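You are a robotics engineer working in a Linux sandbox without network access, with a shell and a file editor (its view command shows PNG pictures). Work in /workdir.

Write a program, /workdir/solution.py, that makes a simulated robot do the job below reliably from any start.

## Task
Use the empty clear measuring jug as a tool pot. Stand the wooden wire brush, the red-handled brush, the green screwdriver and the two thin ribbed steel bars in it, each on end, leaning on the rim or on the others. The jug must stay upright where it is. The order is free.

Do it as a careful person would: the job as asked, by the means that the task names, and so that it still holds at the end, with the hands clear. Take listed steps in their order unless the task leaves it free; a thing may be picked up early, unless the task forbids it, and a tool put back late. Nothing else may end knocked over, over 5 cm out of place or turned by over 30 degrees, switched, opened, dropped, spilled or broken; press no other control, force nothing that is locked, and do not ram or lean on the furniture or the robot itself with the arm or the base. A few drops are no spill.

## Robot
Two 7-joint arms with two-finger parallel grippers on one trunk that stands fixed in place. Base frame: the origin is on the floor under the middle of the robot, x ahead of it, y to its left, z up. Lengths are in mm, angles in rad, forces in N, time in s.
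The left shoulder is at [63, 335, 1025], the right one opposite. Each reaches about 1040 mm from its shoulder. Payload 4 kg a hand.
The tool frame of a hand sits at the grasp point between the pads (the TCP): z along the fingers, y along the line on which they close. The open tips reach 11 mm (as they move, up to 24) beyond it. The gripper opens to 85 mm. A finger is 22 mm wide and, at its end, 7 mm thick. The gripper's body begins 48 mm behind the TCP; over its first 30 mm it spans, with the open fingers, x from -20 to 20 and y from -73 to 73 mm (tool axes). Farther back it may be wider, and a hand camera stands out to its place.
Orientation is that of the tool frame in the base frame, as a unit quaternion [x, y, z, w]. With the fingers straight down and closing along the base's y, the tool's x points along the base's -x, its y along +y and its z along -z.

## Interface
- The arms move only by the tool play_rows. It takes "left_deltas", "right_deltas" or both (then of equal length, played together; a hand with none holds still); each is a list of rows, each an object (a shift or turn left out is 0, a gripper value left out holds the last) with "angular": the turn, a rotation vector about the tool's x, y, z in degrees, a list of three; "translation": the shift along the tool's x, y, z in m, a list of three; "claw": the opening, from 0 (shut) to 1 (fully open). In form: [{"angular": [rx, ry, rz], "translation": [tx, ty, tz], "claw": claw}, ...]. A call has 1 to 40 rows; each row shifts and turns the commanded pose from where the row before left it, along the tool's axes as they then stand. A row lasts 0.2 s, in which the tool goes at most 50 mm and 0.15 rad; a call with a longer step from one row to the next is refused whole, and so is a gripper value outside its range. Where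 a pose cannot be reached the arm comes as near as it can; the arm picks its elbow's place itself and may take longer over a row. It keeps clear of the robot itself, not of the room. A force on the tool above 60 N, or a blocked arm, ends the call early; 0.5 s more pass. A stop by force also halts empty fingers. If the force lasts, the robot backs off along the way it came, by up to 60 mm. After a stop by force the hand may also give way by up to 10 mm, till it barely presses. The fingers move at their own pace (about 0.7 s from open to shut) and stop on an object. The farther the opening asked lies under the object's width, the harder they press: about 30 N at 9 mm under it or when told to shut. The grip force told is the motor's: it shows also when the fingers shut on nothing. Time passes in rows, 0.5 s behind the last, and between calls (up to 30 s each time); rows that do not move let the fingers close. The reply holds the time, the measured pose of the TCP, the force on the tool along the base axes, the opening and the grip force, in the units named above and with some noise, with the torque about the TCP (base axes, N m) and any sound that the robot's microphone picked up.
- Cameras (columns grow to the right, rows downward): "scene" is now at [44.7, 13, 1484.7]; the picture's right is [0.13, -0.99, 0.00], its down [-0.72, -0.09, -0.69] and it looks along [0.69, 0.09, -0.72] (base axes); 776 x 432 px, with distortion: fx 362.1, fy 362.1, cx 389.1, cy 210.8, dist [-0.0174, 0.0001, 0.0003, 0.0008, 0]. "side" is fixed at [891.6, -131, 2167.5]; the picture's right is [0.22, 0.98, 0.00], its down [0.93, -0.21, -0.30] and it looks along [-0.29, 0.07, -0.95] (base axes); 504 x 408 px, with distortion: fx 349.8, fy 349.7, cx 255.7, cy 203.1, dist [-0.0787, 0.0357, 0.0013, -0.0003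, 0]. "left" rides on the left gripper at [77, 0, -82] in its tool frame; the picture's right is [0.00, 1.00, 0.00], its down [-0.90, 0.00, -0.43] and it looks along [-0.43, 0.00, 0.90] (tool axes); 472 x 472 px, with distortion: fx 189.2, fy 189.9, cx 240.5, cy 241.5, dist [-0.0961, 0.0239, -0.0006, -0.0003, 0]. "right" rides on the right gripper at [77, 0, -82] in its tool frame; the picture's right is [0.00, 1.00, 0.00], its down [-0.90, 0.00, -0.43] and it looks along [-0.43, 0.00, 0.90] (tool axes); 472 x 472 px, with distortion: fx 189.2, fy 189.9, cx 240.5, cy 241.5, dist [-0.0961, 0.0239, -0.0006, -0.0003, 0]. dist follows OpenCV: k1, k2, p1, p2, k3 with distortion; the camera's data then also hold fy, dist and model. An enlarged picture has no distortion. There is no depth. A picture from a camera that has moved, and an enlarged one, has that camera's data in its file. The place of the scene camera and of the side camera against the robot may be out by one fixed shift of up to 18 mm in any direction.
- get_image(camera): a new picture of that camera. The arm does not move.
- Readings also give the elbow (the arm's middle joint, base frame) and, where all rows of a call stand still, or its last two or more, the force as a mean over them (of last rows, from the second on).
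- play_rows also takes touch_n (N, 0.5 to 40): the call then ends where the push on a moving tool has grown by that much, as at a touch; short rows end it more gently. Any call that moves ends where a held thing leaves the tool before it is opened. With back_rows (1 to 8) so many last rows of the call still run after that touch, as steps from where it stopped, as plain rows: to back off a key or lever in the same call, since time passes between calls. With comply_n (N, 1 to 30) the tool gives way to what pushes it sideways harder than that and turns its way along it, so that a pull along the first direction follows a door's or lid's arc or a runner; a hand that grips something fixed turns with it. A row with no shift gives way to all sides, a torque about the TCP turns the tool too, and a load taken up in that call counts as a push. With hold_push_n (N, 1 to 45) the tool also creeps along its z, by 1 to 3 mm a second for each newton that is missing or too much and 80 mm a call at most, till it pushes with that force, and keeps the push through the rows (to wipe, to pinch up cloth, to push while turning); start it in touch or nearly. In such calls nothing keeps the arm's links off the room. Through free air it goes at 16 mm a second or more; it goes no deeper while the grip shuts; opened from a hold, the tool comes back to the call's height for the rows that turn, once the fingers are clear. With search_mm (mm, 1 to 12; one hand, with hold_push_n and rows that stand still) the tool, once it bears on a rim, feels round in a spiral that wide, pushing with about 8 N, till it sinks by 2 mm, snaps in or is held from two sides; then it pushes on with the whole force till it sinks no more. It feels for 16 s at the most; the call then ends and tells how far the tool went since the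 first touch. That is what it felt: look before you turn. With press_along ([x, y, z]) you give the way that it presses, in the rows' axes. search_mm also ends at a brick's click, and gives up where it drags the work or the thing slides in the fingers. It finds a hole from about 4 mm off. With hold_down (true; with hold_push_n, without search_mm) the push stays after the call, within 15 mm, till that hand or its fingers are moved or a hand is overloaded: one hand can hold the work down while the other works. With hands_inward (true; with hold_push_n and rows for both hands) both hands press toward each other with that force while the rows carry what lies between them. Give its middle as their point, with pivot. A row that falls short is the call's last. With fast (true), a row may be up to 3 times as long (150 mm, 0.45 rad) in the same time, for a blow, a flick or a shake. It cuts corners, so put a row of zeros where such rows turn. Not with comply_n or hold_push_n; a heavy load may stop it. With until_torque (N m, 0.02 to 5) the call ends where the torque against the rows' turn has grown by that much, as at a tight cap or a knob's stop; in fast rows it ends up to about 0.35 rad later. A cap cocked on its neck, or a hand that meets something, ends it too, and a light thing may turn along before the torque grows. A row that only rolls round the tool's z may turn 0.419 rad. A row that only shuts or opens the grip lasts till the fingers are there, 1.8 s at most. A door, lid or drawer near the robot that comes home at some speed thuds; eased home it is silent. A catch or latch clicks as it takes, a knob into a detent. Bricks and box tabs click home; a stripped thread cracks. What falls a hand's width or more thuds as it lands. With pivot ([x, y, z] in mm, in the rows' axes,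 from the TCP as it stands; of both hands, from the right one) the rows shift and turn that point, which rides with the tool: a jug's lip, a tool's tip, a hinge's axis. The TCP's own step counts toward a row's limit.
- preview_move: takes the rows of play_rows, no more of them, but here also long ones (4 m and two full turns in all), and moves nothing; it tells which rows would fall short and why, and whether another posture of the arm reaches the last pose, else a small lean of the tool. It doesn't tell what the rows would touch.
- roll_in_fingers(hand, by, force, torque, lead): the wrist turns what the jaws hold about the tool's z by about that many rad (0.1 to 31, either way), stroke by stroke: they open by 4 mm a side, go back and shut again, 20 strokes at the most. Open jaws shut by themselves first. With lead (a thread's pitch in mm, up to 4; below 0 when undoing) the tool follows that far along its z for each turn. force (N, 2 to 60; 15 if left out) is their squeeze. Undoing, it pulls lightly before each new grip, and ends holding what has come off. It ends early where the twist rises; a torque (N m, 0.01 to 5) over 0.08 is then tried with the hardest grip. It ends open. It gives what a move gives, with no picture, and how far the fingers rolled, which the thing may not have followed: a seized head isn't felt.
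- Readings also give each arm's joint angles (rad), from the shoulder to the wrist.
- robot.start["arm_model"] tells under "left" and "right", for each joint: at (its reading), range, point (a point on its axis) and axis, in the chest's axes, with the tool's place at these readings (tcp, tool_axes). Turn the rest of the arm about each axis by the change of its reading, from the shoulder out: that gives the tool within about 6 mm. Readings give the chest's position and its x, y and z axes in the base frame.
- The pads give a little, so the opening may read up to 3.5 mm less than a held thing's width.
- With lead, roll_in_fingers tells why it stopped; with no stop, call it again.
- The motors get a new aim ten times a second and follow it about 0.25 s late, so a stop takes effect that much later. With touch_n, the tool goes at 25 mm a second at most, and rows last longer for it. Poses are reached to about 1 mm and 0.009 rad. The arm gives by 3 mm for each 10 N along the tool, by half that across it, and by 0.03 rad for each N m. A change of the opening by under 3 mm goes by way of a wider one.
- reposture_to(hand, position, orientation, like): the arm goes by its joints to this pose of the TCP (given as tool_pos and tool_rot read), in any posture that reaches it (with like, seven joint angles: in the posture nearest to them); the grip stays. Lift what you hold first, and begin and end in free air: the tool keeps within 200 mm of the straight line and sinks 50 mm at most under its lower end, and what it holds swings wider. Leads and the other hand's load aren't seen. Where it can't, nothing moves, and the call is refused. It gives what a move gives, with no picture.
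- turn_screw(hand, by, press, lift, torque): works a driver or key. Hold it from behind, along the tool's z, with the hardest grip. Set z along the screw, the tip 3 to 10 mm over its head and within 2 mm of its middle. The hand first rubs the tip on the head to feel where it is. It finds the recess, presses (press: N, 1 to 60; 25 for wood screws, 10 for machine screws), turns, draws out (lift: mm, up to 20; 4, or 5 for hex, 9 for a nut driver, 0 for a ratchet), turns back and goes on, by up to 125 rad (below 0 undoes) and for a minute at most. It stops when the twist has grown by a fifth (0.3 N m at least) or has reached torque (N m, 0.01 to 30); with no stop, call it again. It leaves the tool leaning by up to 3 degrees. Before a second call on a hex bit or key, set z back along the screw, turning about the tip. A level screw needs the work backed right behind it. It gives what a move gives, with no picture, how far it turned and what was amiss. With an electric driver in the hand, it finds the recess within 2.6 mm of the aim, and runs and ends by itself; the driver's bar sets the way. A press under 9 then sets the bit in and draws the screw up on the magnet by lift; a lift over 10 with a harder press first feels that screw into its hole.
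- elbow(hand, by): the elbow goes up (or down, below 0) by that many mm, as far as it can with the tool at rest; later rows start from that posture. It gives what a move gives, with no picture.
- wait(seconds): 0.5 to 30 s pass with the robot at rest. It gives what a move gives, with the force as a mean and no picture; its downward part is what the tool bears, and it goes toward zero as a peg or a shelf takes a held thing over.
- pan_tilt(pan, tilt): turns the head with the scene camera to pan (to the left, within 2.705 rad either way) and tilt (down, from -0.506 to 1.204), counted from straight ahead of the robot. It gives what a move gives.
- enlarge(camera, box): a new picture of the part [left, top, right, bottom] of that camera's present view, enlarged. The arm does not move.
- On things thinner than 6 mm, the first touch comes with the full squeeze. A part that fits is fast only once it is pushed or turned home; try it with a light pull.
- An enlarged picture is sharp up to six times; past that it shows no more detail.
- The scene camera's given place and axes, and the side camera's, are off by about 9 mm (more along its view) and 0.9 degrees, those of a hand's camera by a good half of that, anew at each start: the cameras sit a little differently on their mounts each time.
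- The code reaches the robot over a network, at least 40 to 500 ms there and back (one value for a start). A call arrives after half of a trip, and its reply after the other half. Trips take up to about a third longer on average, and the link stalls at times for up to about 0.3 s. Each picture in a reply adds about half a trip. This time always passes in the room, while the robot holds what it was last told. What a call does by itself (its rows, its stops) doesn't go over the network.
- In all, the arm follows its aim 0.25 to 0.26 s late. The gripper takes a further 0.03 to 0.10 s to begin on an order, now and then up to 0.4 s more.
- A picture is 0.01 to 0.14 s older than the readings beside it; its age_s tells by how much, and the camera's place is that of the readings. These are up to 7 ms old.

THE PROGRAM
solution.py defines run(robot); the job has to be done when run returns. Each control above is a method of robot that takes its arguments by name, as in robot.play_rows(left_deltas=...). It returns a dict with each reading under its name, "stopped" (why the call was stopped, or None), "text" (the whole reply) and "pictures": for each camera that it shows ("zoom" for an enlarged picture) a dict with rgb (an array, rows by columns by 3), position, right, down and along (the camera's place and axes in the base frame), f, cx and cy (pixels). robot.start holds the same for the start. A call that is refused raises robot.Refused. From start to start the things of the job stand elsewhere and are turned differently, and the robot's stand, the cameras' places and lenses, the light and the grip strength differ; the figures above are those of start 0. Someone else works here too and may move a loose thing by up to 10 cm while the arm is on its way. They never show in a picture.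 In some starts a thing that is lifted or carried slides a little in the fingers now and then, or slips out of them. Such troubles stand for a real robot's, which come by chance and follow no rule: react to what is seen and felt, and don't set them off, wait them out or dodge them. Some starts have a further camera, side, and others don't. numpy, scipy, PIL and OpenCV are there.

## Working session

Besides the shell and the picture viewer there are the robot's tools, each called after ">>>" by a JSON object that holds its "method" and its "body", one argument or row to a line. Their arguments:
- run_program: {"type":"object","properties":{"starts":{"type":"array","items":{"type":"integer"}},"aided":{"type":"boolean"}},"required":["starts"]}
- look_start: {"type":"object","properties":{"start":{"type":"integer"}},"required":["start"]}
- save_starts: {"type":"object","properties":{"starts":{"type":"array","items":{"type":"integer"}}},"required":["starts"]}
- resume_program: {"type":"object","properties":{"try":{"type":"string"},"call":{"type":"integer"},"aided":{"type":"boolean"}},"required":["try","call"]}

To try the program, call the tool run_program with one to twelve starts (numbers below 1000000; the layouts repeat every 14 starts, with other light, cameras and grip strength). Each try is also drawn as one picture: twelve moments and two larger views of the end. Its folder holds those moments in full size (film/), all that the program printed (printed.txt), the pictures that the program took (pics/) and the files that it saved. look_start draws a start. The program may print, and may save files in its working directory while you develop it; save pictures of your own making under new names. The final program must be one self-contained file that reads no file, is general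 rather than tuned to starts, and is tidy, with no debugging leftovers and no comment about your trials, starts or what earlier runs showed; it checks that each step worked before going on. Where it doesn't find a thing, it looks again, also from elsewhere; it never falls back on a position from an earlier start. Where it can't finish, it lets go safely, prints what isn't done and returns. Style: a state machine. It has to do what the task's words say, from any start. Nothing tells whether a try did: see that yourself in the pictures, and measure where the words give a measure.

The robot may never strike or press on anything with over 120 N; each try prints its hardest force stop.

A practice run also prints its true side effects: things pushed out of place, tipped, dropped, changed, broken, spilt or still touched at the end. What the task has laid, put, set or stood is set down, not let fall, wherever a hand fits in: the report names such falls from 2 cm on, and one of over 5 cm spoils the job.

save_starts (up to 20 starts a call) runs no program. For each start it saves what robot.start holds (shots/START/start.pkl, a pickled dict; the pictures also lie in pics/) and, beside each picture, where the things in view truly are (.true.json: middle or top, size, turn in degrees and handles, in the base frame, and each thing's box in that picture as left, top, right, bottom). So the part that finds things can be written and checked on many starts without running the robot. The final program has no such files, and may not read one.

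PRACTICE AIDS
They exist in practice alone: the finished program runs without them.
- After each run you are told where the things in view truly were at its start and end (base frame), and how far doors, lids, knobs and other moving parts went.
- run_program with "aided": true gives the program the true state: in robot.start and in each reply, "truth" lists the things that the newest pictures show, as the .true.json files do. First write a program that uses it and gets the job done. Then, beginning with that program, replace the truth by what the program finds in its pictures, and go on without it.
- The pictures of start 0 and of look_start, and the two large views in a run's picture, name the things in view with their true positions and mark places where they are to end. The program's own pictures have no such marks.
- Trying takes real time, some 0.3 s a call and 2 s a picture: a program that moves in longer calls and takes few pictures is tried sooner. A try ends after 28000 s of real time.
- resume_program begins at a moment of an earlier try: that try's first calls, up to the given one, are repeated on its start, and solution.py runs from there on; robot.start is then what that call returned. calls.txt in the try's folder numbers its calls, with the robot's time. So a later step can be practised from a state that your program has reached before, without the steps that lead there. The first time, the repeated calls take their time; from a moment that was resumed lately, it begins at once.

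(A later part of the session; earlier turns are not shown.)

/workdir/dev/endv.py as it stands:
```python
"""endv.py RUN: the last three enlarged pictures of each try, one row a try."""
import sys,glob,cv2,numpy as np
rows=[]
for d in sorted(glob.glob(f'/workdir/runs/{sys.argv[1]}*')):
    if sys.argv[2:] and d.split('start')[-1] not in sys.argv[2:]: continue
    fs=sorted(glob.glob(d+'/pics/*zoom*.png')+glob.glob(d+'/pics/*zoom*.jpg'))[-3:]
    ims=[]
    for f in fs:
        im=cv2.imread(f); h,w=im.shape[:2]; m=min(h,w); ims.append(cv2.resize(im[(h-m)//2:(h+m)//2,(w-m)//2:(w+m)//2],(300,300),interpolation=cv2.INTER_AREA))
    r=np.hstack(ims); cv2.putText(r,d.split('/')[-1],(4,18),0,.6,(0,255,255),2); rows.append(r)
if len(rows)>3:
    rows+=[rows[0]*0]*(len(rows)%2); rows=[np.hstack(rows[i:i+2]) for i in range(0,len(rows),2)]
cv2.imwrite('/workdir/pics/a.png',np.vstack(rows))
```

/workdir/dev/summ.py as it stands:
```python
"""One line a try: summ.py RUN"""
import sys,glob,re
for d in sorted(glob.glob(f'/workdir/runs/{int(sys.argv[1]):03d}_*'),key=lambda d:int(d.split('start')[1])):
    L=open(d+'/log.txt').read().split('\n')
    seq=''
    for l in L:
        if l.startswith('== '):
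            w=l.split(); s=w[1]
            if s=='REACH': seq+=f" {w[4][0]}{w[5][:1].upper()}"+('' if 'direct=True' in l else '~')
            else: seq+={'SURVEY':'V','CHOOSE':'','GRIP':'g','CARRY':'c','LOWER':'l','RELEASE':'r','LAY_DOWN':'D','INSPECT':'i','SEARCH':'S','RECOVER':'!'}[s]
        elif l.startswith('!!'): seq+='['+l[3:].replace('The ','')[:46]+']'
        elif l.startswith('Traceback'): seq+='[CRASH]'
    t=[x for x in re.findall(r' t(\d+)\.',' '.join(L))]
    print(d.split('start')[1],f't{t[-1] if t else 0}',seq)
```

```bash
cd /workdir/dev; python summ.py 022; python endv.py 022; grep -n "==\|!!\|plan\|jug \|hold s\|STOP\|REFU" ../runs/022_start54/log.txt | cut -c1-200 | sed -n 1,140p
```

```text
49 t544 V lGgclri lRgclri rWg[wire brush slipped out of the fingers.]!SiS rWgclri rSgclri rSgclri[All five tools stand in the jug.]
50 t515 V lG[green screwdriver isn't where it was.]S lGgclri lRgclri rWgclri rS~gD rSgclri rSgclri[All five tools stand in the jug.]
51 t627 V rS~gD lGgclri lR~gD lRgclri rW~gD rWgclri rSgclri rSgclri[All five tools stand in the jug.]
52 t639 V rS~gD lGgclri lR~gD lRgclri rWgclri rSgclri rSgclri[All five tools stand in the jug.]
53 t547 V lS~gD lG~gD rGgclri lRgclri rWgclri rSgclri lSgclri[All five tools stand in the jug.]
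54 t894 V lG~g[green screwdriver slipped out of the fingers.]!S[A move was cut short: stopped (left hand): the]!S lG~gD lGgclri lRgcl[red-handled brush didn't reach the jug's floor]cl[red-handled brush didn't reach the jug's floor]clri rW~gD rWg[wire brush slipped out of the fingers.]!SiS rWgclri rSgclri rSgclri[All five tools stand in the jug.]
55 t721 V rS~gD lG~gD lGg[green screwdriver slipped out of the fingers.]!S lGgc[green screwdriver slipped out of the fingers.]!S lGgclri lRgclri rW~gD rWgclri rSgclri rSgclri[All five tools stand in the jug.]
1:== SURVEY t0 cpu0
19:== CHOOSE t42.5 cpu23
21:== REACH t71.6 cpu24 left green screwdriver Grasp(s=135, slant=125, roll=0, flip=1, spare=30) direct=False
26:== GRIP t78.3 cpu24
29:   31 play15 t88.8 l p[933.4 255.4 921.8] F0.9 w59.0 q[ 0.1  1.1  0.1  0.7 -0.2  0.7  0.2] STOP stopped in row 14 (left hand): the force on the tool changed by as muc
34:!! The green screwdriver slipped out of the fingers.
35:== RECOVER t94.8 cpu24
36:== CHOOSE t94.8 cpu24
37:== SEARCH t94.8 cpu24
38:   36 repo t95.9 l p[932.4 255.6 998.1] F1.3 w0.0 q[ 0.1  1.   0.1  0.5 -0.2  0.9  0.1] dq0.53 STOP stopped (left hand): the held thing left the tool; the commanded pose 
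39:!! A move was cut short: stopped (left hand): the held thing left the tool; the commanded pose is now the measured one
40:== RECOVER t95.9 cpu24
41:== CHOOSE t95.9 cpu24
42:== SEARCH t95.9 cpu24
50:  jug True val5.81 shift[0. 0.] err[-0.3 -0.9] yaw68.0 z[900.0, 1045.0]
56:== CHOOSE t125.6 cpu29
58:== REACH t136.9 cpu30 left green screwdriver Grasp(s=135, slant=125, roll=0, flip=1, spare=30) direct=False
62:== GRIP t143.7 cpu30
65:   60 play15 t154.4 l p[921.8 329.7 921.6] F2.0 w59.5 q[ 0.2  1.1  0.2  0.6  0.3  0.9 -0.7] STOP stopped in row 15 (left hand): the force on the tool changed by as muc
70:== LAY_DOWN t160.6 cpu30
72:  hold s 126->126 slant 124.8->126.7 same=False
76:   71 play24 t176.5 l p[686.  336.8 924.9] F1.0 w31.7 q[ 0.3  1.1  0.   0.7  0.6  1.7 -2. ] STOP stopped in row 10 (left hand): the force on the tool changed by as muc
79:== CHOOSE t180.4 cpu32
80:== REACH t180.4 cpu33 left green screwdriver Grasp(s=180, slant=75, roll=0, flip=1, spare=30) direct=True
85:== GRIP t188.2 cpu34
88:   81 play17 t199.0 l p[679.3 394.7 919.6] F1.0 w63.8 q[-0.2  0.9  0.   1.  -0.2  1.4 -1.4] STOP stopped in row 16 (left hand): the force on the tool changed by as muc
93:== CARRY t205.1 cpu34
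99:  hold s 183->183 slant 75.1->75.7 same=False
100:  jug True val2.35 shift[-0.4 -0.1] err[-0.3 -0.9] yaw68.0 z[900.0, 1045.0]
102:  plan c2.8 foot[ 4.  -2.3] 14@-43 az-46 pit28 q[ 0.2  0.6  0.   1.  -0.8  0.8  0.9]
103:== LOWER t224.4 cpu36
105:  hold s 183->182 slant 75.7->75.7 same=False
106:  jug True val2.60 shift[0.4 0.1] err[-0.3 -0.9] yaw68.0 z[900.0, 1045.0]
110:   100 play27 t244.3 l p[ 773.8   13.6 1086.5] F1.0 w32.4 q[ 0.1  0.7 -0.2  1.4 -1.2  0.4  1.5] STOP stopped in row 19 (left hand): the force on the tool changed by as muc
111:  jug True val2.23 shift[ 0.1 -0.4] err[-0.3 -0.9] yaw68.0 z[900.0, 1045.0]
112:== RELEASE t244.3 cpu37
115:== INSPECT t250.8 cpu37
117:  jug True val2.83 shift[-0.1 -0.5] err[-0.3 -0.9] yaw68.0 z[900.0, 1045.0]
118:  stand green:jug foot[ 2.4 -7.   4. ] 14@-38 err[ 1.3 -3.6  0.6] z[902.0, 1107.0] true18@-40 seen 95 95 96
119:== CHOOSE t254.2 cpu38
120:== REACH t254.2 cpu39 left red-handled brush Grasp(s=180, slant=78, roll=0, flip=1, spare=30) direct=True
126:== GRIP t270.6 cpu40
134:== CARRY t285.9 cpu40
142:  hold s 183->177 slant 78.3->78.3 same=False
143:  jug True val2.25 shift[-0.3 -0.2] err[-0.3 -0.9] yaw68.0 z[900.0, 1045.0]
145:  plan c5.0 foot[-3.8 13.5] 10@106 az-58 pit2 q[-0.1  0.5 -0.   1.3  1.5 -1.1 -1.3]
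146:== LOWER t311.4 cpu42
148:  hold s 177->180 slant 78.3->78.3 same=False
149:  jug True val2.00 shift[ 0.2 -0.3] err[-0.3 -0.9] yaw68.0 z[900.0, 1045.0]
152:   138 play32 t331.3 l p[ 722.9  102.5 1095.3] F1.3 w50.2 q[-0.1  0.7 -0.1  1.6  1.3 -1.2 -0.7] STOP stopped in row 32 (left hand): the force on the tool changed by as muc
153:  jug True val2.25 shift[0.2 0.3] err[-0.3 -0.9] yaw68.0 z[900.0, 1045.0]
155:  hold s 180->171 slant 78.3->78.2 same=False
156:!! The red-handled brush didn't reach the jug's floor.
158:== CARRY t341.7 cpu43
161:   145 reposture_to REFUSED it found no way there; nothing moved
165:   149 reposture_to REFUSED it found no way there; nothing moved
173:  hold s 171->188 slant 78.2->80.9 same=False
174:  jug True val2.20 shift[-0.1 -0.4] err[-0.3 -0.9] yaw68.0 z[900.0, 1045.0]
175:  stand green:jug foot[ 4.  -5.9  5. ] 13@-44 err[ 1.2 -4.   1.7] z[902.0, 1107.0] true18@-40 seen 57 94 97
180:  plan c10.7 foot[-18.2 -13.7] 13@136 az-9 pit-1 q[ 0.6  0.2  0.   1.8  2.3  0.6 -2.5]
181:== LOWER t391.8 cpu47
183:  hold s 188->192 slant 80.9->83.4 same=False
184:  jug True val1.98 shift[-0.2 -0.3] err[-0.3 -0.9] yaw68.0 z[900.0, 1045.0]
186:   167 reposture_to REFUSED it found no way there; nothing moved
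190:  plan c10.1 foot[-23.7 -11.2] 14@112 az-32 pit-5 q[ 0.1  0.2  0.   1.9  0.7 -0.7 -0.7]
193:   173 play33 t426.0 l p[ 681.9   85.7 1115.1] F0.7 w50.2 q[ 0.2  0.6  0.   2.1  0.4 -1.2 -0.3] STOP stopped in row 31 (left hand): the force on the tool changed by as muc
194:  jug True val2.10 shift[-0.9 -0.1] err[-0.3 -0.9] yaw68.0 z[900.0, 1045.0]
196:  hold s 192->194 slant 83.4->83.4 same=False
197:!! The red-handled brush didn't reach the jug's floor.
199:== CARRY t436.2 cpu49
205:  hold s 194->201 slant 83.4->83.2 same=False
206:  jug True val2.21 shift[-0.4 -0.5] err[-0.3 -0.9] yaw68.0 z[900.0, 1045.0]
207:  stand green:jug foot[ 4.7 -5.6  4.1] 13@-43 err[ 1.8 -3.6  0.8] z[902.0, 1107.0] true18@-43 seen 90 95 96
209:  plan c9.7 foot[22.6  5.4] 11@106 az-83 pit-4 q[-0.1  1.   0.   0.4  1.5 -1.6 -1.7]
210:== LOWER t451.9 cpu52
212:  hold s 201->199 slant 83.2->83.5 same=False
213:  jug True val1.91 shift[ 0.2 -0.2] err[-0.3 -0.9] yaw68.0 z[900.0, 1045.0]
217:   192 play25 t476.3 l p[ 753.2   94.6 1094.7] F0.8 w50.2 q[-0.1  1.1 -0.   0.9  1.5 -1.6 -1.1] STOP stopped in row 20 (left hand): the force on the tool changed by as muc
218:  jug True val2.11 shift[ 0.3 -0.5] err[-0.3 -0.9] yaw68.0 z[900.0, 1045.0]
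219:== RELEASE t476.3 cpu53
222:== INSPECT t482.8 cpu53
224:  jug True val2.71 shift[ 0.2 -0.3] err[-0.3 -0.9] yaw68.0 z[900.0, 1045.0]
225:  stand green:jug foot[ 2.8 -6.3  4.4] 14@-42 err[ 0.6 -4.1  1. ] z[902.0, 1107.0] true18@-43 seen 94 94 97
226:  stand red-h:jug foot[ 9.8 -8.   4. ] 19@90 err[-1.1 -3.8  0.4] z[900.0, 1118.0] true22@105 seen 93 96 94
227:== CHOOSE t485.9 cpu55
228:== REACH t485.9 cpu56 right wire brush Grasp(s=165, slant=113, roll=0, flip=1, spare=52) direct=False
234:== GRIP t498.1 cpu56
242:== LAY_DOWN t513.7 cpu57
244:  hold s 163->166 slant 113.3->114.6 same=False
248:   220 play24 t531.2 r p[ 649.6 -437.6  933.9] F0.5 w29.6 q[-0.4  0.9 -0.   0.8 -0.4  1.6  2.1] STOP stopped in row 11 (right hand): the force on the tool changed by as mu
251:== CHOOSE t535.1 cpu58
252:== REACH t535.1 cpu60 right wire brush Grasp(s=205, slant=75, roll=0, flip=1, spare=52) direct=True
257:== GRIP t540.6 cpu60
264:   233 play8 t555.6 r p[ 643.5 -396.5  999.8] F0.5 w0.1 q[0.1 0.7 0.2 1.1 0.1 1.4 1.7] STOP stopped in row 8 (right hand): the held thing left the tool; the comma
265:!! The wire brush slipped out of the fingers.
266:== RECOVER t555.6 cpu61
267:== CHOOSE t555.6 cpu61
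268:== SEARCH t555.6 cpu61
270:  jug True val2.11 shift[-0.2  0.1] err[-0.3 -0.9] yaw68.0 z[900.0, 1045.0]
274:== INSPECT t560.6 cpu64
275:  jug True val2.65 shift[ 0.1 -0.5] err[-0.3 -0.9] yaw68.0 z[900.0, 1045.0]
276:  stand green:jug foot[ 2.6 -5.3  4. ] 14@-44 err[ 0.2 -4.   0.5] z[902.0, 1107.0] true18@-43 seen 94 94 97
277:  stand red-h:jug foot[10.2 -8.1  4. ] 19@91 err[-1.5 -4.1  0.5] z[900.0, 1118.0] true22@105 seen 93 96 93
279:== CHOOSE t560.6 cpu66
280:== SEARCH t560.6 cpu66
290:  jug True val5.01 shift[0.3 0.1] err[-0.3 -0.9] yaw68.0 z[900.0, 1045.0]
294:== CHOOSE t606.2 cpu74
296:== REACH t619.9 cpu76 right wire brush Grasp(s=205, slant=75, roll=0, flip=1, spare=52) direct=True
301:== GRIP t629.4 cpu76
309:== CARRY t644.4 cpu77
315:  hold s 206->210 slant 75.0->70.9 same=False
316:  jug True val2.04 shift[-0.9  1.1] err[-0.3 -0.9] yaw68.0 z[900.0, 1045.0]
318:  plan c4.0 foot[-13.8 -17.7] 10@-128 az50 pit10 q[ 0.2  0.4  0.   1.2 -1.3  0.7  1.4]
319:== LOWER t662.9 cpu79
321:  hold s 210->209 slant 70.9->70.1 same=False
322:  jug True val1.81 shift[-0.3  1. ] err[-0.3 -0.9] yaw68.0 z[900.0, 1045.0]
326:   287 play27 t689.1 r p[ 705.9   -9.1 1108.7] F1.8 w29.8 q[ 0.2  0.6 -0.   1.7 -2.1  0.8  2.5] STOP stopped in row 22 (right hand): the force on the tool changed by as mu
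327:  jug True val2.10 shift[-0.1 -0.3] err[-0.3 -0.9] yaw68.0 z[900.0, 1045.0]
328:== RELEASE t689.1 cpu81
331:== INSPECT t695.6 cpu81
333:  jug True val2.55 shift[-0.4 -1.2] err[-0.3  0.1] yaw68.0 z[900.0, 1045.0]
334:  stand green:jug foot[ 0.7 -5.1  4. ] 15@-40 err[ 0.8 -3.7  0. ] z[902.0, 1107.0] true18@-47 seen 92 93 94
335:  stand red-h:jug foot[ 7.6 -5.3  6.5] 20@80 err[4.1 0.3 3.6] z[899.0, 1117.0] true22@112 seen 92 90 94
336:  stand wire :jug foot[-5.7  5.9  5.2] 22@-121 err[-10.2  -1.2  -5.9] z[903.0, 1169.0] true11@-115 seen 96 93 94
337:== CHOOSE t698.3 cpu84
338:== REACH t698.3 cpu85 right steel bar Grasp(s=218, slant=90, roll=0, flip=1, spare=30) direct=True
342:== GRIP t711.3 cpu86
345:   303 play15 t721.6 r p[ 662.1 -309.8  922.7] F1.4 w36.8 q[ 0.1  0.8  0.1  1.1 -0.1  1.3  3. ] STOP stopped in row 13 (right hand): the force on the tool changed by as mu
350:== CARRY t727.6 cpu86
355:  hold steel:hand foot[   6.2 -165.2   79.2] 9@157 err[-0.2 -0.6  1.2] z[978.0, 1227.0] seen 93 37 55
356:  hold s 218->215 slant 90.1->89.6 same=False
357:  jug True val1.88 shift[-1.3  0.3] err[-0.3  0.1] yaw68.0 z[900.0, 1045.0]
362:  plan c5.7 foot[-28.6  12.4] 8@157 az23 pit-5 q[ 0.7  0.2 -0.   1.5 -0.9 -0.4  1. ]
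363:== LOWER t752.2 cpu89
364:  hold steel:hand foot[-36.7  21.6 292.9] 8@165 err[ 0.7  0.4 -2. ] z[1195.0, 1444.0] seen 58 34 57
365:  hold s 215->220 slant 89.6->88.6 same=False
366:  jug True val1.60 shift[-0.8  0.4] err[-0.3  0.1] yaw68.0 z[900.0, 1045.0]
368:  plan c5.8 foot[-28.6  12.5] 8@157 az22 pit-4 q[ 0.7  0.2  0.   1.5 -1.  -0.4  1.1]
373:   327 play23 t783.1 r p[ 667.1   55.4 1117.3] F1.6 w7.1 q[ 0.6  0.7 -0.1  1.9 -0.3 -1.1  0.3] STOP stopped in row 17 (right hand): the force on the tool changed by as mu
374:  jug True val1.27 shift[-2.3  1.4] err[-2.6  1.5] yaw68.0 z[900.0, 1045.0]
```

View /workdir/pics/a.png

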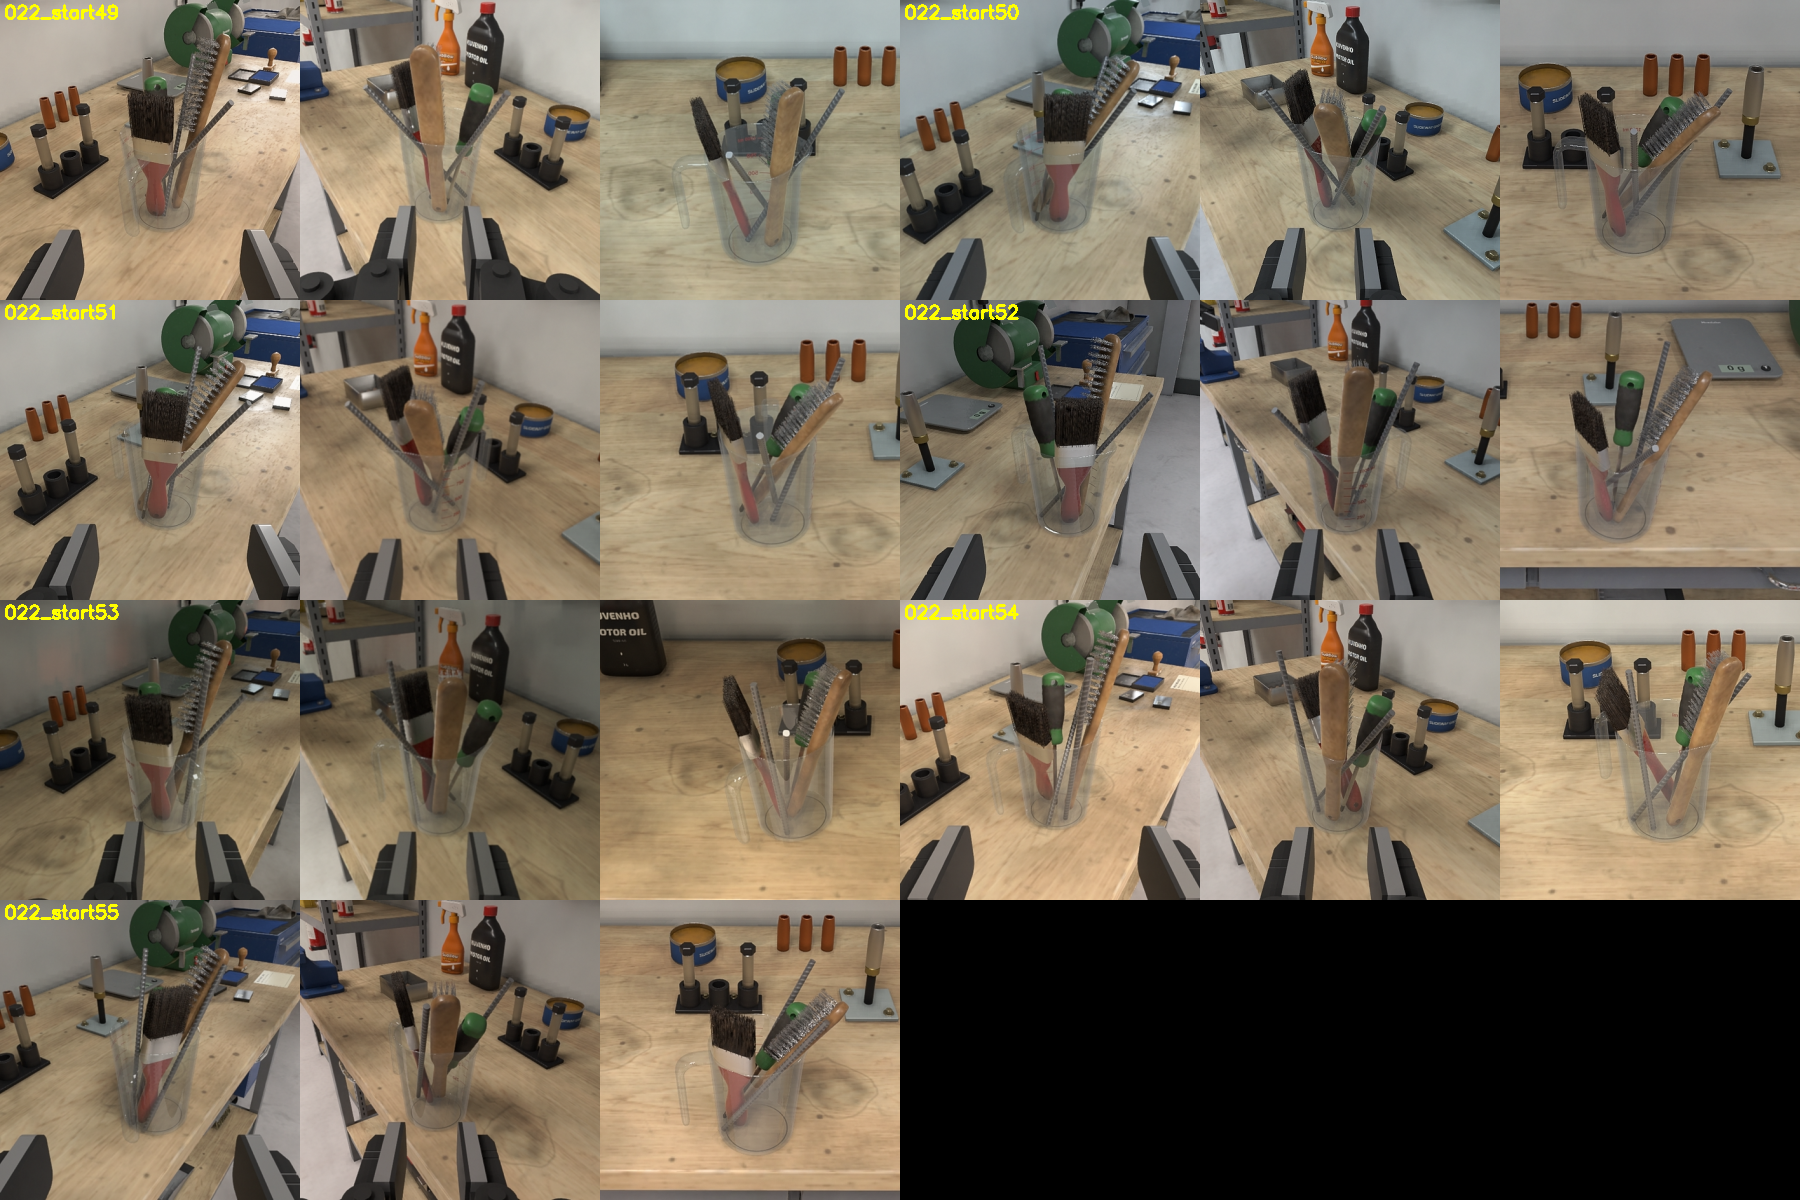

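```bash
cd /workdir/dev; cat src/10_view.py src/20_tools.py
```

```text
# ---------------------------------------------------------------- pictures

class Grid:
    """The map of the work area: rows run along x and columns along y."""
    STEP = 2.0
    LOW, HIGH = np.array([380.0, -820.0]), np.array([1200.0, 820.0])
    XY = np.stack(np.meshgrid(np.arange(LOW[0], HIGH[0], STEP), np.arange(LOW[1], HIGH[1], STEP),
                              indexing="ij"), -1)

    @classmethod
    def plane(cls, z, stride=1):
        xy = cls.XY[::stride, ::stride]
        return np.dstack([xy, np.full(xy.shape[:2], z)])

    @classmethod
    def at(cls, image, points):
        cell = np.rint((points[..., :2] - cls.LOW) / cls.STEP).astype(int)
        return image[np.clip(cell[..., 0], 0, image.shape[0] - 1), np.clip(cell[..., 1], 0, image.shape[1] - 1)]


class View:
    """An enlarged, hence undistorted, picture and the camera that took it."""

    def __init__(self, camera, picture, mount):
        self.camera, self.rgb = camera, np.asarray(picture["rgb"])
        self.f, self.centre = picture["f"], np.array([picture["cx"], picture["cy"]])
        self.told = np.array(picture["position"], float), unit([picture[k] for k in ("right", "down", "along")])
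        self.remount(mount)

    def remount(self, mount):
        """Corrects the told pose by a shift and a turn in the camera's own axes."""
        position, axes = self.told
        self.position, self.axes = position + mount[:3] @ axes, turn(mount[3:]).T @ axes

    def project(self, points):
        d = (points - self.position) @ self.axes.T
        return self.centre + self.f * d[..., :2] / np.maximum(d[..., 2:], 1)

    def rays(self, pixels):
        return np.concatenate([(pixels - self.centre) / self.f, np.ones_like(pixels[..., :1])], -1) @ self.axes

    def ground(self, pixels, z):
        """Where the rays through these pixels meet the level z."""
        rays = self.rays(pixels)
        return self.position + rays * (z - self.position[2]) / np.minimum(rays[..., 2:], -1e-3)

    def pixels(self):
        rows, columns = self.rgb.shape[:2]
        return np.dstack(np.meshgrid(np.arange(columns), np.arange(rows))).astype(float)

    def sample(self, image, points, outside=0.0):
        """The image's values at these points of the room."""
        uv = self.project(points).astype(np.float32).reshape(-1, 2)
        padded = np.resize(uv, (-(-len(uv) // 1024), 1024, 2))
        values = cv2.remap(image, padded, None, cv2.INTER_LINEAR, borderValue=outside)
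        return values.reshape(-1, *image.shape[2:])[:len(uv)].reshape(points.shape[:-1] + image.shape[2:])

    def read_colours(self, level, typical=None):
        """Measures every pixel's colour and brightness against those of the bare bench near it."""
        logs = np.log(blur(self.rgb, 0.6) + 6)
        colour = np.dstack([logs[..., 0] - logs[..., 1], logs[..., 1] - logs[..., 2], logs.mean(2)])
        spot = self.ground(self.pixels(), level)[..., :2]
        within = np.all((spot > Grid.LOW) & (spot < Grid.HIGH), -1)
        if typical is None:
            warm = (colour[..., 0] > 0.02) & (colour[..., 0] + colour[..., 1] > 0.22) & (colour[..., 2] > 3.7)
            typical = np.median(colour[within & warm] if np.sum(within & warm) > 500 else colour[within], axis=0)
        wood = within & np.all(np.abs(colour - typical) < (0.08, 0.09, 0.7), -1)
        for sigma, limits in ((14, (0.05, 0.06, 0.3)), (10, (0.035, 0.04, 0.25)), (10, (0.06, 0.08, 0.35))):
            sums = cv2.resize(np.dstack([colour * wood[..., None], wood]).astype(np.float32), None,
                              fx=0.25, fy=0.25, interpolation=cv2.INTER_AREA)
            sums = blur(sums, sigma) + 0.02 * blur(sums, 3 * sigma) + 1e-3 * np.append(typical, 1)
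            bench = cv2.resize((sums[..., :3] / sums[..., 3:]).astype(np.float32), wood.shape[::-1])
            wood = within & np.all(np.abs(colour - bench) < limits, -1)
        self.typical, self.bare = typical, wood.astype(np.float32)
        redder, yellower, self.light = np.moveaxis(colour - bench, 2, 0).copy()
        warmer, lit = redder + yellower, ramp(colour[..., 2], 2.6, 3.1)
        hazy = (warmer > -0.2) & (warmer < 0.09) & (np.abs(self.light) < 0.5) & within
        specks = cv2.morphologyEx(redder - yellower, cv2.MORPH_TOPHAT, disc(3))
        self.looks = {
            "red": ramp(redder, 0.2, 0.45) * ramp(yellower, 0.2, 0.05) * lit,
            "green": ramp(redder, -0.25, -0.42) * ramp(yellower, -0.22, -0.1) * lit,
            "amber": ramp(warmer, 0.04, 0.17) * ramp(warmer, 0.8, 0.55) * ramp(self.light, -1.2, -0.9),
            "steel": np.maximum(np.clip(-warmer, -0.1, 0.45) * lit / 0.3 - np.minimum(self.light, 0.2) / 0.6, 0),
            "haze": np.where(cv2.erode(hazy.astype(np.uint8), disc(1)), -blur(warmer, 0.7), np.float32(np.nan)),
            "print": ramp(specks, 0.04, 0.12) * ramp(self.light, -0.8, -0.5),
        }
        self.looks["amber"] *= 1 - cv2.dilate(self.looks["red"], disc(2))
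        for look, glare in (("red", 5), ("green", 4), ("amber", 9)):
            self.looks[look] = cv2.morphologyEx(self.looks[look], cv2.MORPH_CLOSE, self.patch(glare, level))

    def patch(self, radius, level):
        """A disc of pixels about as large as one of this radius on the bench in the middle of the picture."""
        ray = unit(self.rays(np.array(self.rgb.shape[1::-1]) / 2))
        return disc(np.clip(radius * self.f * max(-ray[2], 0.5) / (self.position[2] - level), 1, 30))

    def cover(self, centres, radii):
        """The pixels that these balls cover."""
        rays, toward = unit(self.rays(self.pixels()[::2, ::2])).astype(np.float32), centres - self.position
        distance = np.linalg.norm(toward, axis=1)
        mask = np.zeros(rays.shape[:2], np.uint8)
        for way, sine in zip(unit(toward)[distance > radii], (radii / distance)[distance > radii]):
            mask |= rays @ way.astype(np.float32) > np.sqrt(1 - sine ** 2)
        return cv2.resize(mask, self.rgb.shape[1::-1], interpolation=cv2.INTER_NEAREST) > 0

    def hide(self, centres, radii, but=()):
        """Marks what these balls cover as not seen, but for what plainly has one of the given looks."""
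        covered = self.cover(centres, radii)
        for look, image in self.looks.items():
            image[covered & ~((image > 0.5) & (look in but))] = np.nan


def match_grain(a, b, grain, level, reach):
    """Pixel pairs that show the same patch of bare bench in two views."""
    half, pairs = 20, []
    (image_a, bare_a), (image_b, bare_b) = grain[a], grain[b]
    both = cv2.blur(bare_a * bare_b, (2 * half, 2 * half))
    edge = half + reach
    for i, j in itertools.product(range(edge, both.shape[0] - edge, 20), range(edge, both.shape[1] - edge, 20)):
        if both[i, j] < 0.7:
            continue
        fit = cv2.matchTemplate(image_b[i - edge:i + edge, j - edge:j + edge],
                                image_a[i - half:i + half, j - half:j + half], cv2.TM_CCOEFF_NORMED)
        r, c = np.unravel_index(fit.argmax(), fit.shape)
        if fit[r, c] > 0.55 and 0 < r < 2 * reach and 0 < c < 2 * reach:
            peak = [(v[2] - v[0]) / (4 * v[1] - 2 * v[0] - 2 * v[2] + 1e-6)
                    for v in (fit[r - 1:r + 2, c], fit[r, c - 1:c + 2])]
            here = np.append(Grid.XY[i, j], level)
            there = here + Grid.STEP * np.array([r - reach + peak[0], c - reach + peak[1], 0])
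            pairs.append([a.project(here), b.project(there)])
    return np.array(pairs)


def calibrate(views, mounts, level):
    """Finds the cameras' mounting errors and the bench's height from the grain that the views share."""
    cameras = list(mounts)
    sigma = np.concatenate([[10, 10, 12] + [0.014] * 3 if c == "scene" else [3.5] * 3 + [0.008] * 3
                            for c in cameras] + [[30]])
    x, nominal = np.zeros(len(sigma)), level

    def apply(x):
        values = x * sigma
        mounts.update(zip(cameras, values[:-1].reshape(-1, 6)))
        for view in views:
            view.remount(mounts[view.camera])
        return nominal + values[-1]

    def misfit(x):
        z = apply(x)
        gaps = np.vstack([(a.ground(p[:, 0], z) - b.ground(p[:, 1], z))[:, :2] for a, b, p in matches])
        size = np.linalg.norm(gaps, axis=1, keepdims=True) / tolerance + 1e-9
        return np.append(0.5 * gaps / tolerance * np.sqrt(np.log1p(size ** 2)) / size, x)

    for reach, tolerances in ((18, (8, 3, 1)), (4, (0.7,))):
        grain = {}
        for view in views:
            light, bare = np.moveaxis(view.sample(np.dstack([view.light, view.bare]), Grid.plane(level)), 2, 0)
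            bare = cv2.erode((bare > 0.5).astype(np.float32), disc(1))
            fine, coarse = (blur(light * bare, s) / (blur(bare, s) + 1e-3) for s in (0.8, 4))
            grain[view] = np.clip(fine - coarse, -0.08, 0.08) * bare, bare
        matches = [(a, b, match_grain(a, b, grain, level, reach)) for a, b in itertools.combinations(views, 2)]
        matches = [m for m in matches if len(m[2])]
        if not matches:
            break
        for tolerance in tolerances:
            x = least_squares(misfit, x, max_nfev=15).x
        level = apply(x)
    return level


# ---------------------------------------------------------------- the tools

class Kind:
    """A tool's shape, counted from the end that is to stand on the jug's floor.

    profile: rows of (distance, half width, half thickness); colours: rows of (from, to, look);
    rest, slope: the heights its middle may have when it lies, and its slope then; balance: its centre of mass;
    holds: where it is gripped for standing it up; slants: the hand's angles to its axis there, the best first;
    roll: how far the hand may lean sideways (degrees); lean: the bearing from the jug's middle at which it is
    best leant, its foot's distance that way, and how much that matters; bristles: where those begin that stand off its underside.
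    """

    def __init__(self, name, profile, colours, rest, balance, holds, slants, lean, roll=0, slope=0, bristles=None):
        self.name, self.profile, self.colours, self.rest = name, np.array(profile, float), colours, rest
        self.balance, self.holds, self.slants, self.roll, self.lean = balance, holds, slants, roll, lean
        self.length, self.slope, self.bristles = self.profile[-1, 0], slope, bristles
        self.probes = {}
        for start, end, look in colours:
            rows = self.probes.setdefault(look, [])
            for s in np.linspace(start + 4, end - 4, max(1, round((end - start) / 8))):
                inner, outer = max(self.half_thickness(s) - 3.5, 0), self.half_width(s) + 4.5
                rows.append([(s, -inner), (s, inner), (s, -outer), (s, outer)])
            for tip, way in ((0, 1), (self.length, -1)):
                if tip in (start, end):
                    rows += [[(tip + way * d, 0)] * 2 + [(tip - way * (d + 1), 0)] * 2 for d in (3, 6)]
        self.probes = {look: np.array(rows, float) for look, rows in self.probes.items()}
        self.count = sum(map(len, self.probes.values()))

    def half_width(self, s):
        return np.interp(s, self.profile[:, 0], self.profile[:, 1])

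    def half_thickness(self, s):
        return np.interp(s, self.profile[:, 0], self.profile[:, 2])


SCREWDRIVER = Kind("green screwdriver",
                   [(0, 3, 3), (98, 3, 3), (101, 13, 12), (125, 14, 13), (165, 17, 15), (196, 16, 15), (204, 11, 10)],
                   [(0, 99, "steel"), (99, 125, "green"), (125, 190, "steel"), (190, 204, "green")],
                   rest=(10,), slope=0.075, balance=135, holds=(174, 180), slants=(75, 65, 90), roll=16, lean=(-15, 4, 6))
RED_BRUSH = Kind("red-handled brush",
                 [(0, 8, 5), (25, 14.5, 7), (80, 9, 6), (105, 13, 7), (128, 25, 8), (220, 25.5, 8.5)],
                 [(0, 128, "red"), (128, 220, "steel")],
                 rest=(8.5,), balance=125, holds=(180, 188), slants=(78, 90, 68), lean=(100, 15, 6))
BAR = Kind("steel bar", [(0, 3.5, 3.5), (250, 3.5, 3.5)], [(0, 250, "steel")],
           rest=(3.5,), balance=125, holds=(218, 230, 203), slants=(90,), lean=(150, 18, 2))
WIRE_BRUSH = Kind("wire brush", [(0, 10, 7), (133, 11, 7.5), (145, 14.5, 8), (266, 14.5, 8)], [(0, 266, "amber")],
                  rest=(30, 12), bristles=146, balance=165, holds=(205, 190, 220), slants=(75, 90, 65), lean=(-105, 18, 6))
OWN_COLOURS = ("red", "green", "amber")
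PLAINEST = (WIRE_BRUSH, SCREWDRIVER, RED_BRUSH, BAR)


@dataclass(eq=False)
class Tool:
    """place is "bench", "hand", "jug" or None when it isn't known.

    The axis points away from the foot; face is the way that its underside, as it lay, now looks.
    """
    kind: Kind
    place: str = None
    foot: np.ndarray = None
    axis: np.ndarray = None
    face: np.ndarray = field(default_factory=lambda: -UP)
    doubted: bool = False
    attempts: int = 0

    def put(self, place, foot, axis, face):
        self.place, self.foot, self.axis, self.face, self.doubted = place, foot, axis, face, False

    def point(self, s):
        return self.foot + np.multiply.outer(s, self.axis)

    def ends(self):
        return self.point(np.array([0, self.kind.length]))

    def ways(self):
        """The tool with each end as its foot that may be one."""
        return [self] + [replace(self, foot=self.point(BAR.length), axis=-self.axis)] * (self.kind is BAR)

    def balls(self, step=6):
        s = np.arange(3, self.kind.length, step)
        return self.point(s), self.kind.half_width(s)

    def clearance(self, points):
        """Distance to the tool."""
        kind, face = self.kind, unit(self.face - self.axis * (self.face @ self.axis))
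        s = np.clip((points - self.foot) @ self.axis, 0, kind.length)
        along, out, across = np.moveaxis((points - self.point(s)) @ np.array([self.axis, face, np.cross(face, self.axis)]).T, -1, 0)
        thick = kind.half_thickness(s)
        if kind.bristles:
            out = out - np.clip(out, 0, np.clip(s - kind.bristles + 20, 0, 24))
        return np.sqrt(along ** 2 + out ** 2 + np.maximum(np.abs(across) - kind.half_width(s) + thick, 0) ** 2) - thick


def blank(views, tools):
    """Takes these tools out of the views, so that they aren't mistaken for others."""
    for view, tool in itertools.product(views, tools):
        centres, radii = tool.balls(4)
        view.hide(centres, radii + 2, but=set(OWN_COLOURS) - set(tool.kind.probes))


def contrasts(kind, feet, axes, view):
    """For each pose and probe: how clearly the tool stands out there (0 to 1), or NaN where it can't be seen."""
    across = unit(np.cross(axes, feet - view.position))
    parts = []
    for look, probes in kind.probes.items():
        points = (feet[:, None, None] + probes[..., :1] * axes[:, None, None] + probes[..., 1:] * across[:, None, None])
        values = view.sample(view.looks[look], points, np.nan)
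        beside = np.nan_to_num(values[..., 2:]) if look in OWN_COLOURS else values[..., 2:]
        parts.append(np.clip((values[..., :2] - beside).min(-1), 0, 1))
    return np.hstack(parts)


def support(kind, feet, axes, views):
    """The evidence for each pose: above 0 for what is seen as expected, below 0 for what is missing."""
    return sum(np.nansum(contrasts(kind, feet, axes, view) - 0.3, axis=1) for view in views) / kind.count


def sightings(kind, foot, axis, views):
    """For each view: the share of the tool that it could show at this pose, and how well it agrees with the pose."""
    values = np.vstack([contrasts(kind, foot[None], axis[None], view) for view in views])
    seen = ~np.isnan(values)
    return seen.mean(1), np.nansum(values, axis=1) / np.maximum(seen.sum(1), 1)


def agreement(kind, foot, axis, views, share):
    """How well the pose agrees with the best of the views that could show that share of the tool; NaN if none."""
    shares, agreements = sightings(kind, foot, axis, views)
    return max(agreements[shares > share], default=np.nan)


def lying_poses(kind, rows):
    """Rows of (x, y, z of the middle, heading, slope) as feet and axes."""
    axes = heading(rows[:, 3]) * np.cos(rows[:, 4:]) + UP * np.sin(rows[:, 4:])
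    return rows[:, :3] - axes * kind.length / 2, axes


def fit_lying(kind, foot, axis, views, level):
    """Improves the pose of a lying tool, which is taken to lie flat unless the views show otherwise.

    Returns its foot, its axis and the support for them.
    """
    def score(rows):
        off = np.min([np.abs(rows[:, 2] - level - rest) for rest in kind.rest], axis=0)
        sunk = np.maximum(level - rows[:, 2] + np.abs(rows[:, 4]) * kind.length / 2, 0)
        odd = 0.006 * off + 0.5 * np.abs(rows[:, 4] - kind.slope) + 0.03 * sunk
        return support(kind, *lying_poses(kind, rows), views) - odd

    stereo = np.ptp([view.position for view in views], axis=0).max() > 100
    row = [*(foot + axis * kind.length / 2), np.arctan2(axis[1], axis[0]), np.arcsin(axis[2])]
    row, _ = refine(score, row, [8, 8, 0, 0.06, 0])
    shifts = np.arange(-108, 109, 4)
    rows = row + np.outer(shifts, [*heading(row[3]), 0, 0])
    row = rows[np.argmax(score(rows) - 0.0005 * np.abs(shifts))]
    row, value = refine(score, row, [2.5, 2.5, 4 * stereo, 0.015, 0.03 * stereo])
    feet, axes = lying_poses(kind, row[None])
    return feet[0], axes[0], value


def find_lying(kind, views, level, area):
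    """Searches the views for a tool that lies within an area of the map; returns its foot and axis, or None."""
    rng = np.random.default_rng(1)
    start, end, look = min(kind.colours, key=lambda part: (part[2] == "steel", part[0] - part[1]))
    guesses = []
    for view, rest in itertools.product(views, kind.rest):
        image = np.nan_to_num(view.looks[look])
        if look == "steel":
            image = cv2.morphologyEx(image, cv2.MORPH_TOPHAT, view.patch(10, level))
        spots = view.ground(np.argwhere(image > 0.7)[:, ::-1].astype(float), level + rest)
        keep = np.all((spots[:, :2] > Grid.LOW) & (spots[:, :2] < Grid.HIGH), -1) & Grid.at(area, spots)
        if keep.sum() < 15:
            continue
        count = min(12000, 20 * keep.sum())
        axes = heading(rng.uniform(0, 2 * np.pi, count))
        middles = rng.choice(spots[keep], count) + axes * (kind.length / 2 - rng.uniform(start, end, (count, 1)))
        axes = unit(axes + UP * kind.slope)
        feet = middles - axes * kind.length / 2
        best = np.argsort(-support(kind, feet, axes, [view]))[:60]
        guesses.append(np.hstack([feet[best], axes[best]]))
    if not guesses:
        return None
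    guesses = np.vstack(guesses)
    guesses = guesses[np.argsort(-support(kind, guesses[:, :3], guesses[:, 3:], views))]
    fits = []
    while len(guesses) and len(fits) < 4:
        fits.append(fit_lying(kind, guesses[0, :3], guesses[0, 3:], views, level))
        guesses = guesses[np.linalg.norm(guesses[:, :3] - guesses[0, :3], axis=1) > 15]
    for foot, axis, _ in sorted(fits, key=lambda fit: -fit[2]):
        shares, agreements = sightings(kind, foot, axis, views)
        plain = 0.7 if kind is BAR else 0.5
        witnesses = {tuple(view.position.round(-1)) for view, good in zip(views, np.minimum(shares, agreements)) if good > 0.45}
        if (len(witnesses) > 1 and shares.max() > plain and np.average(agreements, weights=shares) > plain
                and Grid.at(area, foot + axis * kind.balance)):
            return foot, axis
    return None


def fit_held(hold, p, R, views, wide):
    """The hold as the views show it, after any sliding or swivelling between the pads; wide allows for much of it."""
    kind, s = hold.tool.kind, -hold.foot @ hold.axis
    grip = hold.foot + s * hold.axis

    def poses(rows):
        axes = unit(turn(np.outer(rows[:, 1], (0, 1, 0))) @ hold.axis + np.outer(rows[:, 2], (0, 1, 0)))
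        return grip + rows[:, 3:] @ np.eye(3)[1:] - axes * (s + rows[:, :1]), axes

    def score(rows):
        feet, axes = poses(rows)
        return support(kind, p + feet @ R.T, axes @ R.T, views) - np.abs(rows) @ [0.002, 0.15, 1.5, 0.02, 0.01]

    fits = []
    for swivels, handicap in ((3, 0), (50, 0.2))[:1 + wide]:
        rows = np.array([(slide, 0.03 * swivel, 0, 0, 0) for slide in range(-48, 49, 4) for swivel in range(-swivels, swivels + 1)])
        row, value = refine(score, rows[score(rows).argmax()], [4, 0.025, 0.012, 1, 3], rounds=10)
        fits.append((value - handicap, *poses(row[None])))
    _, feet, axes = max(fits, key=lambda fit: fit[0])
    seen = agreement(kind, p + R @ feet[0], R @ axes[0], views, 0.3) > 0.45
    return replace(hold, foot=feet[0], axis=axes[0]) if seen else hold
```

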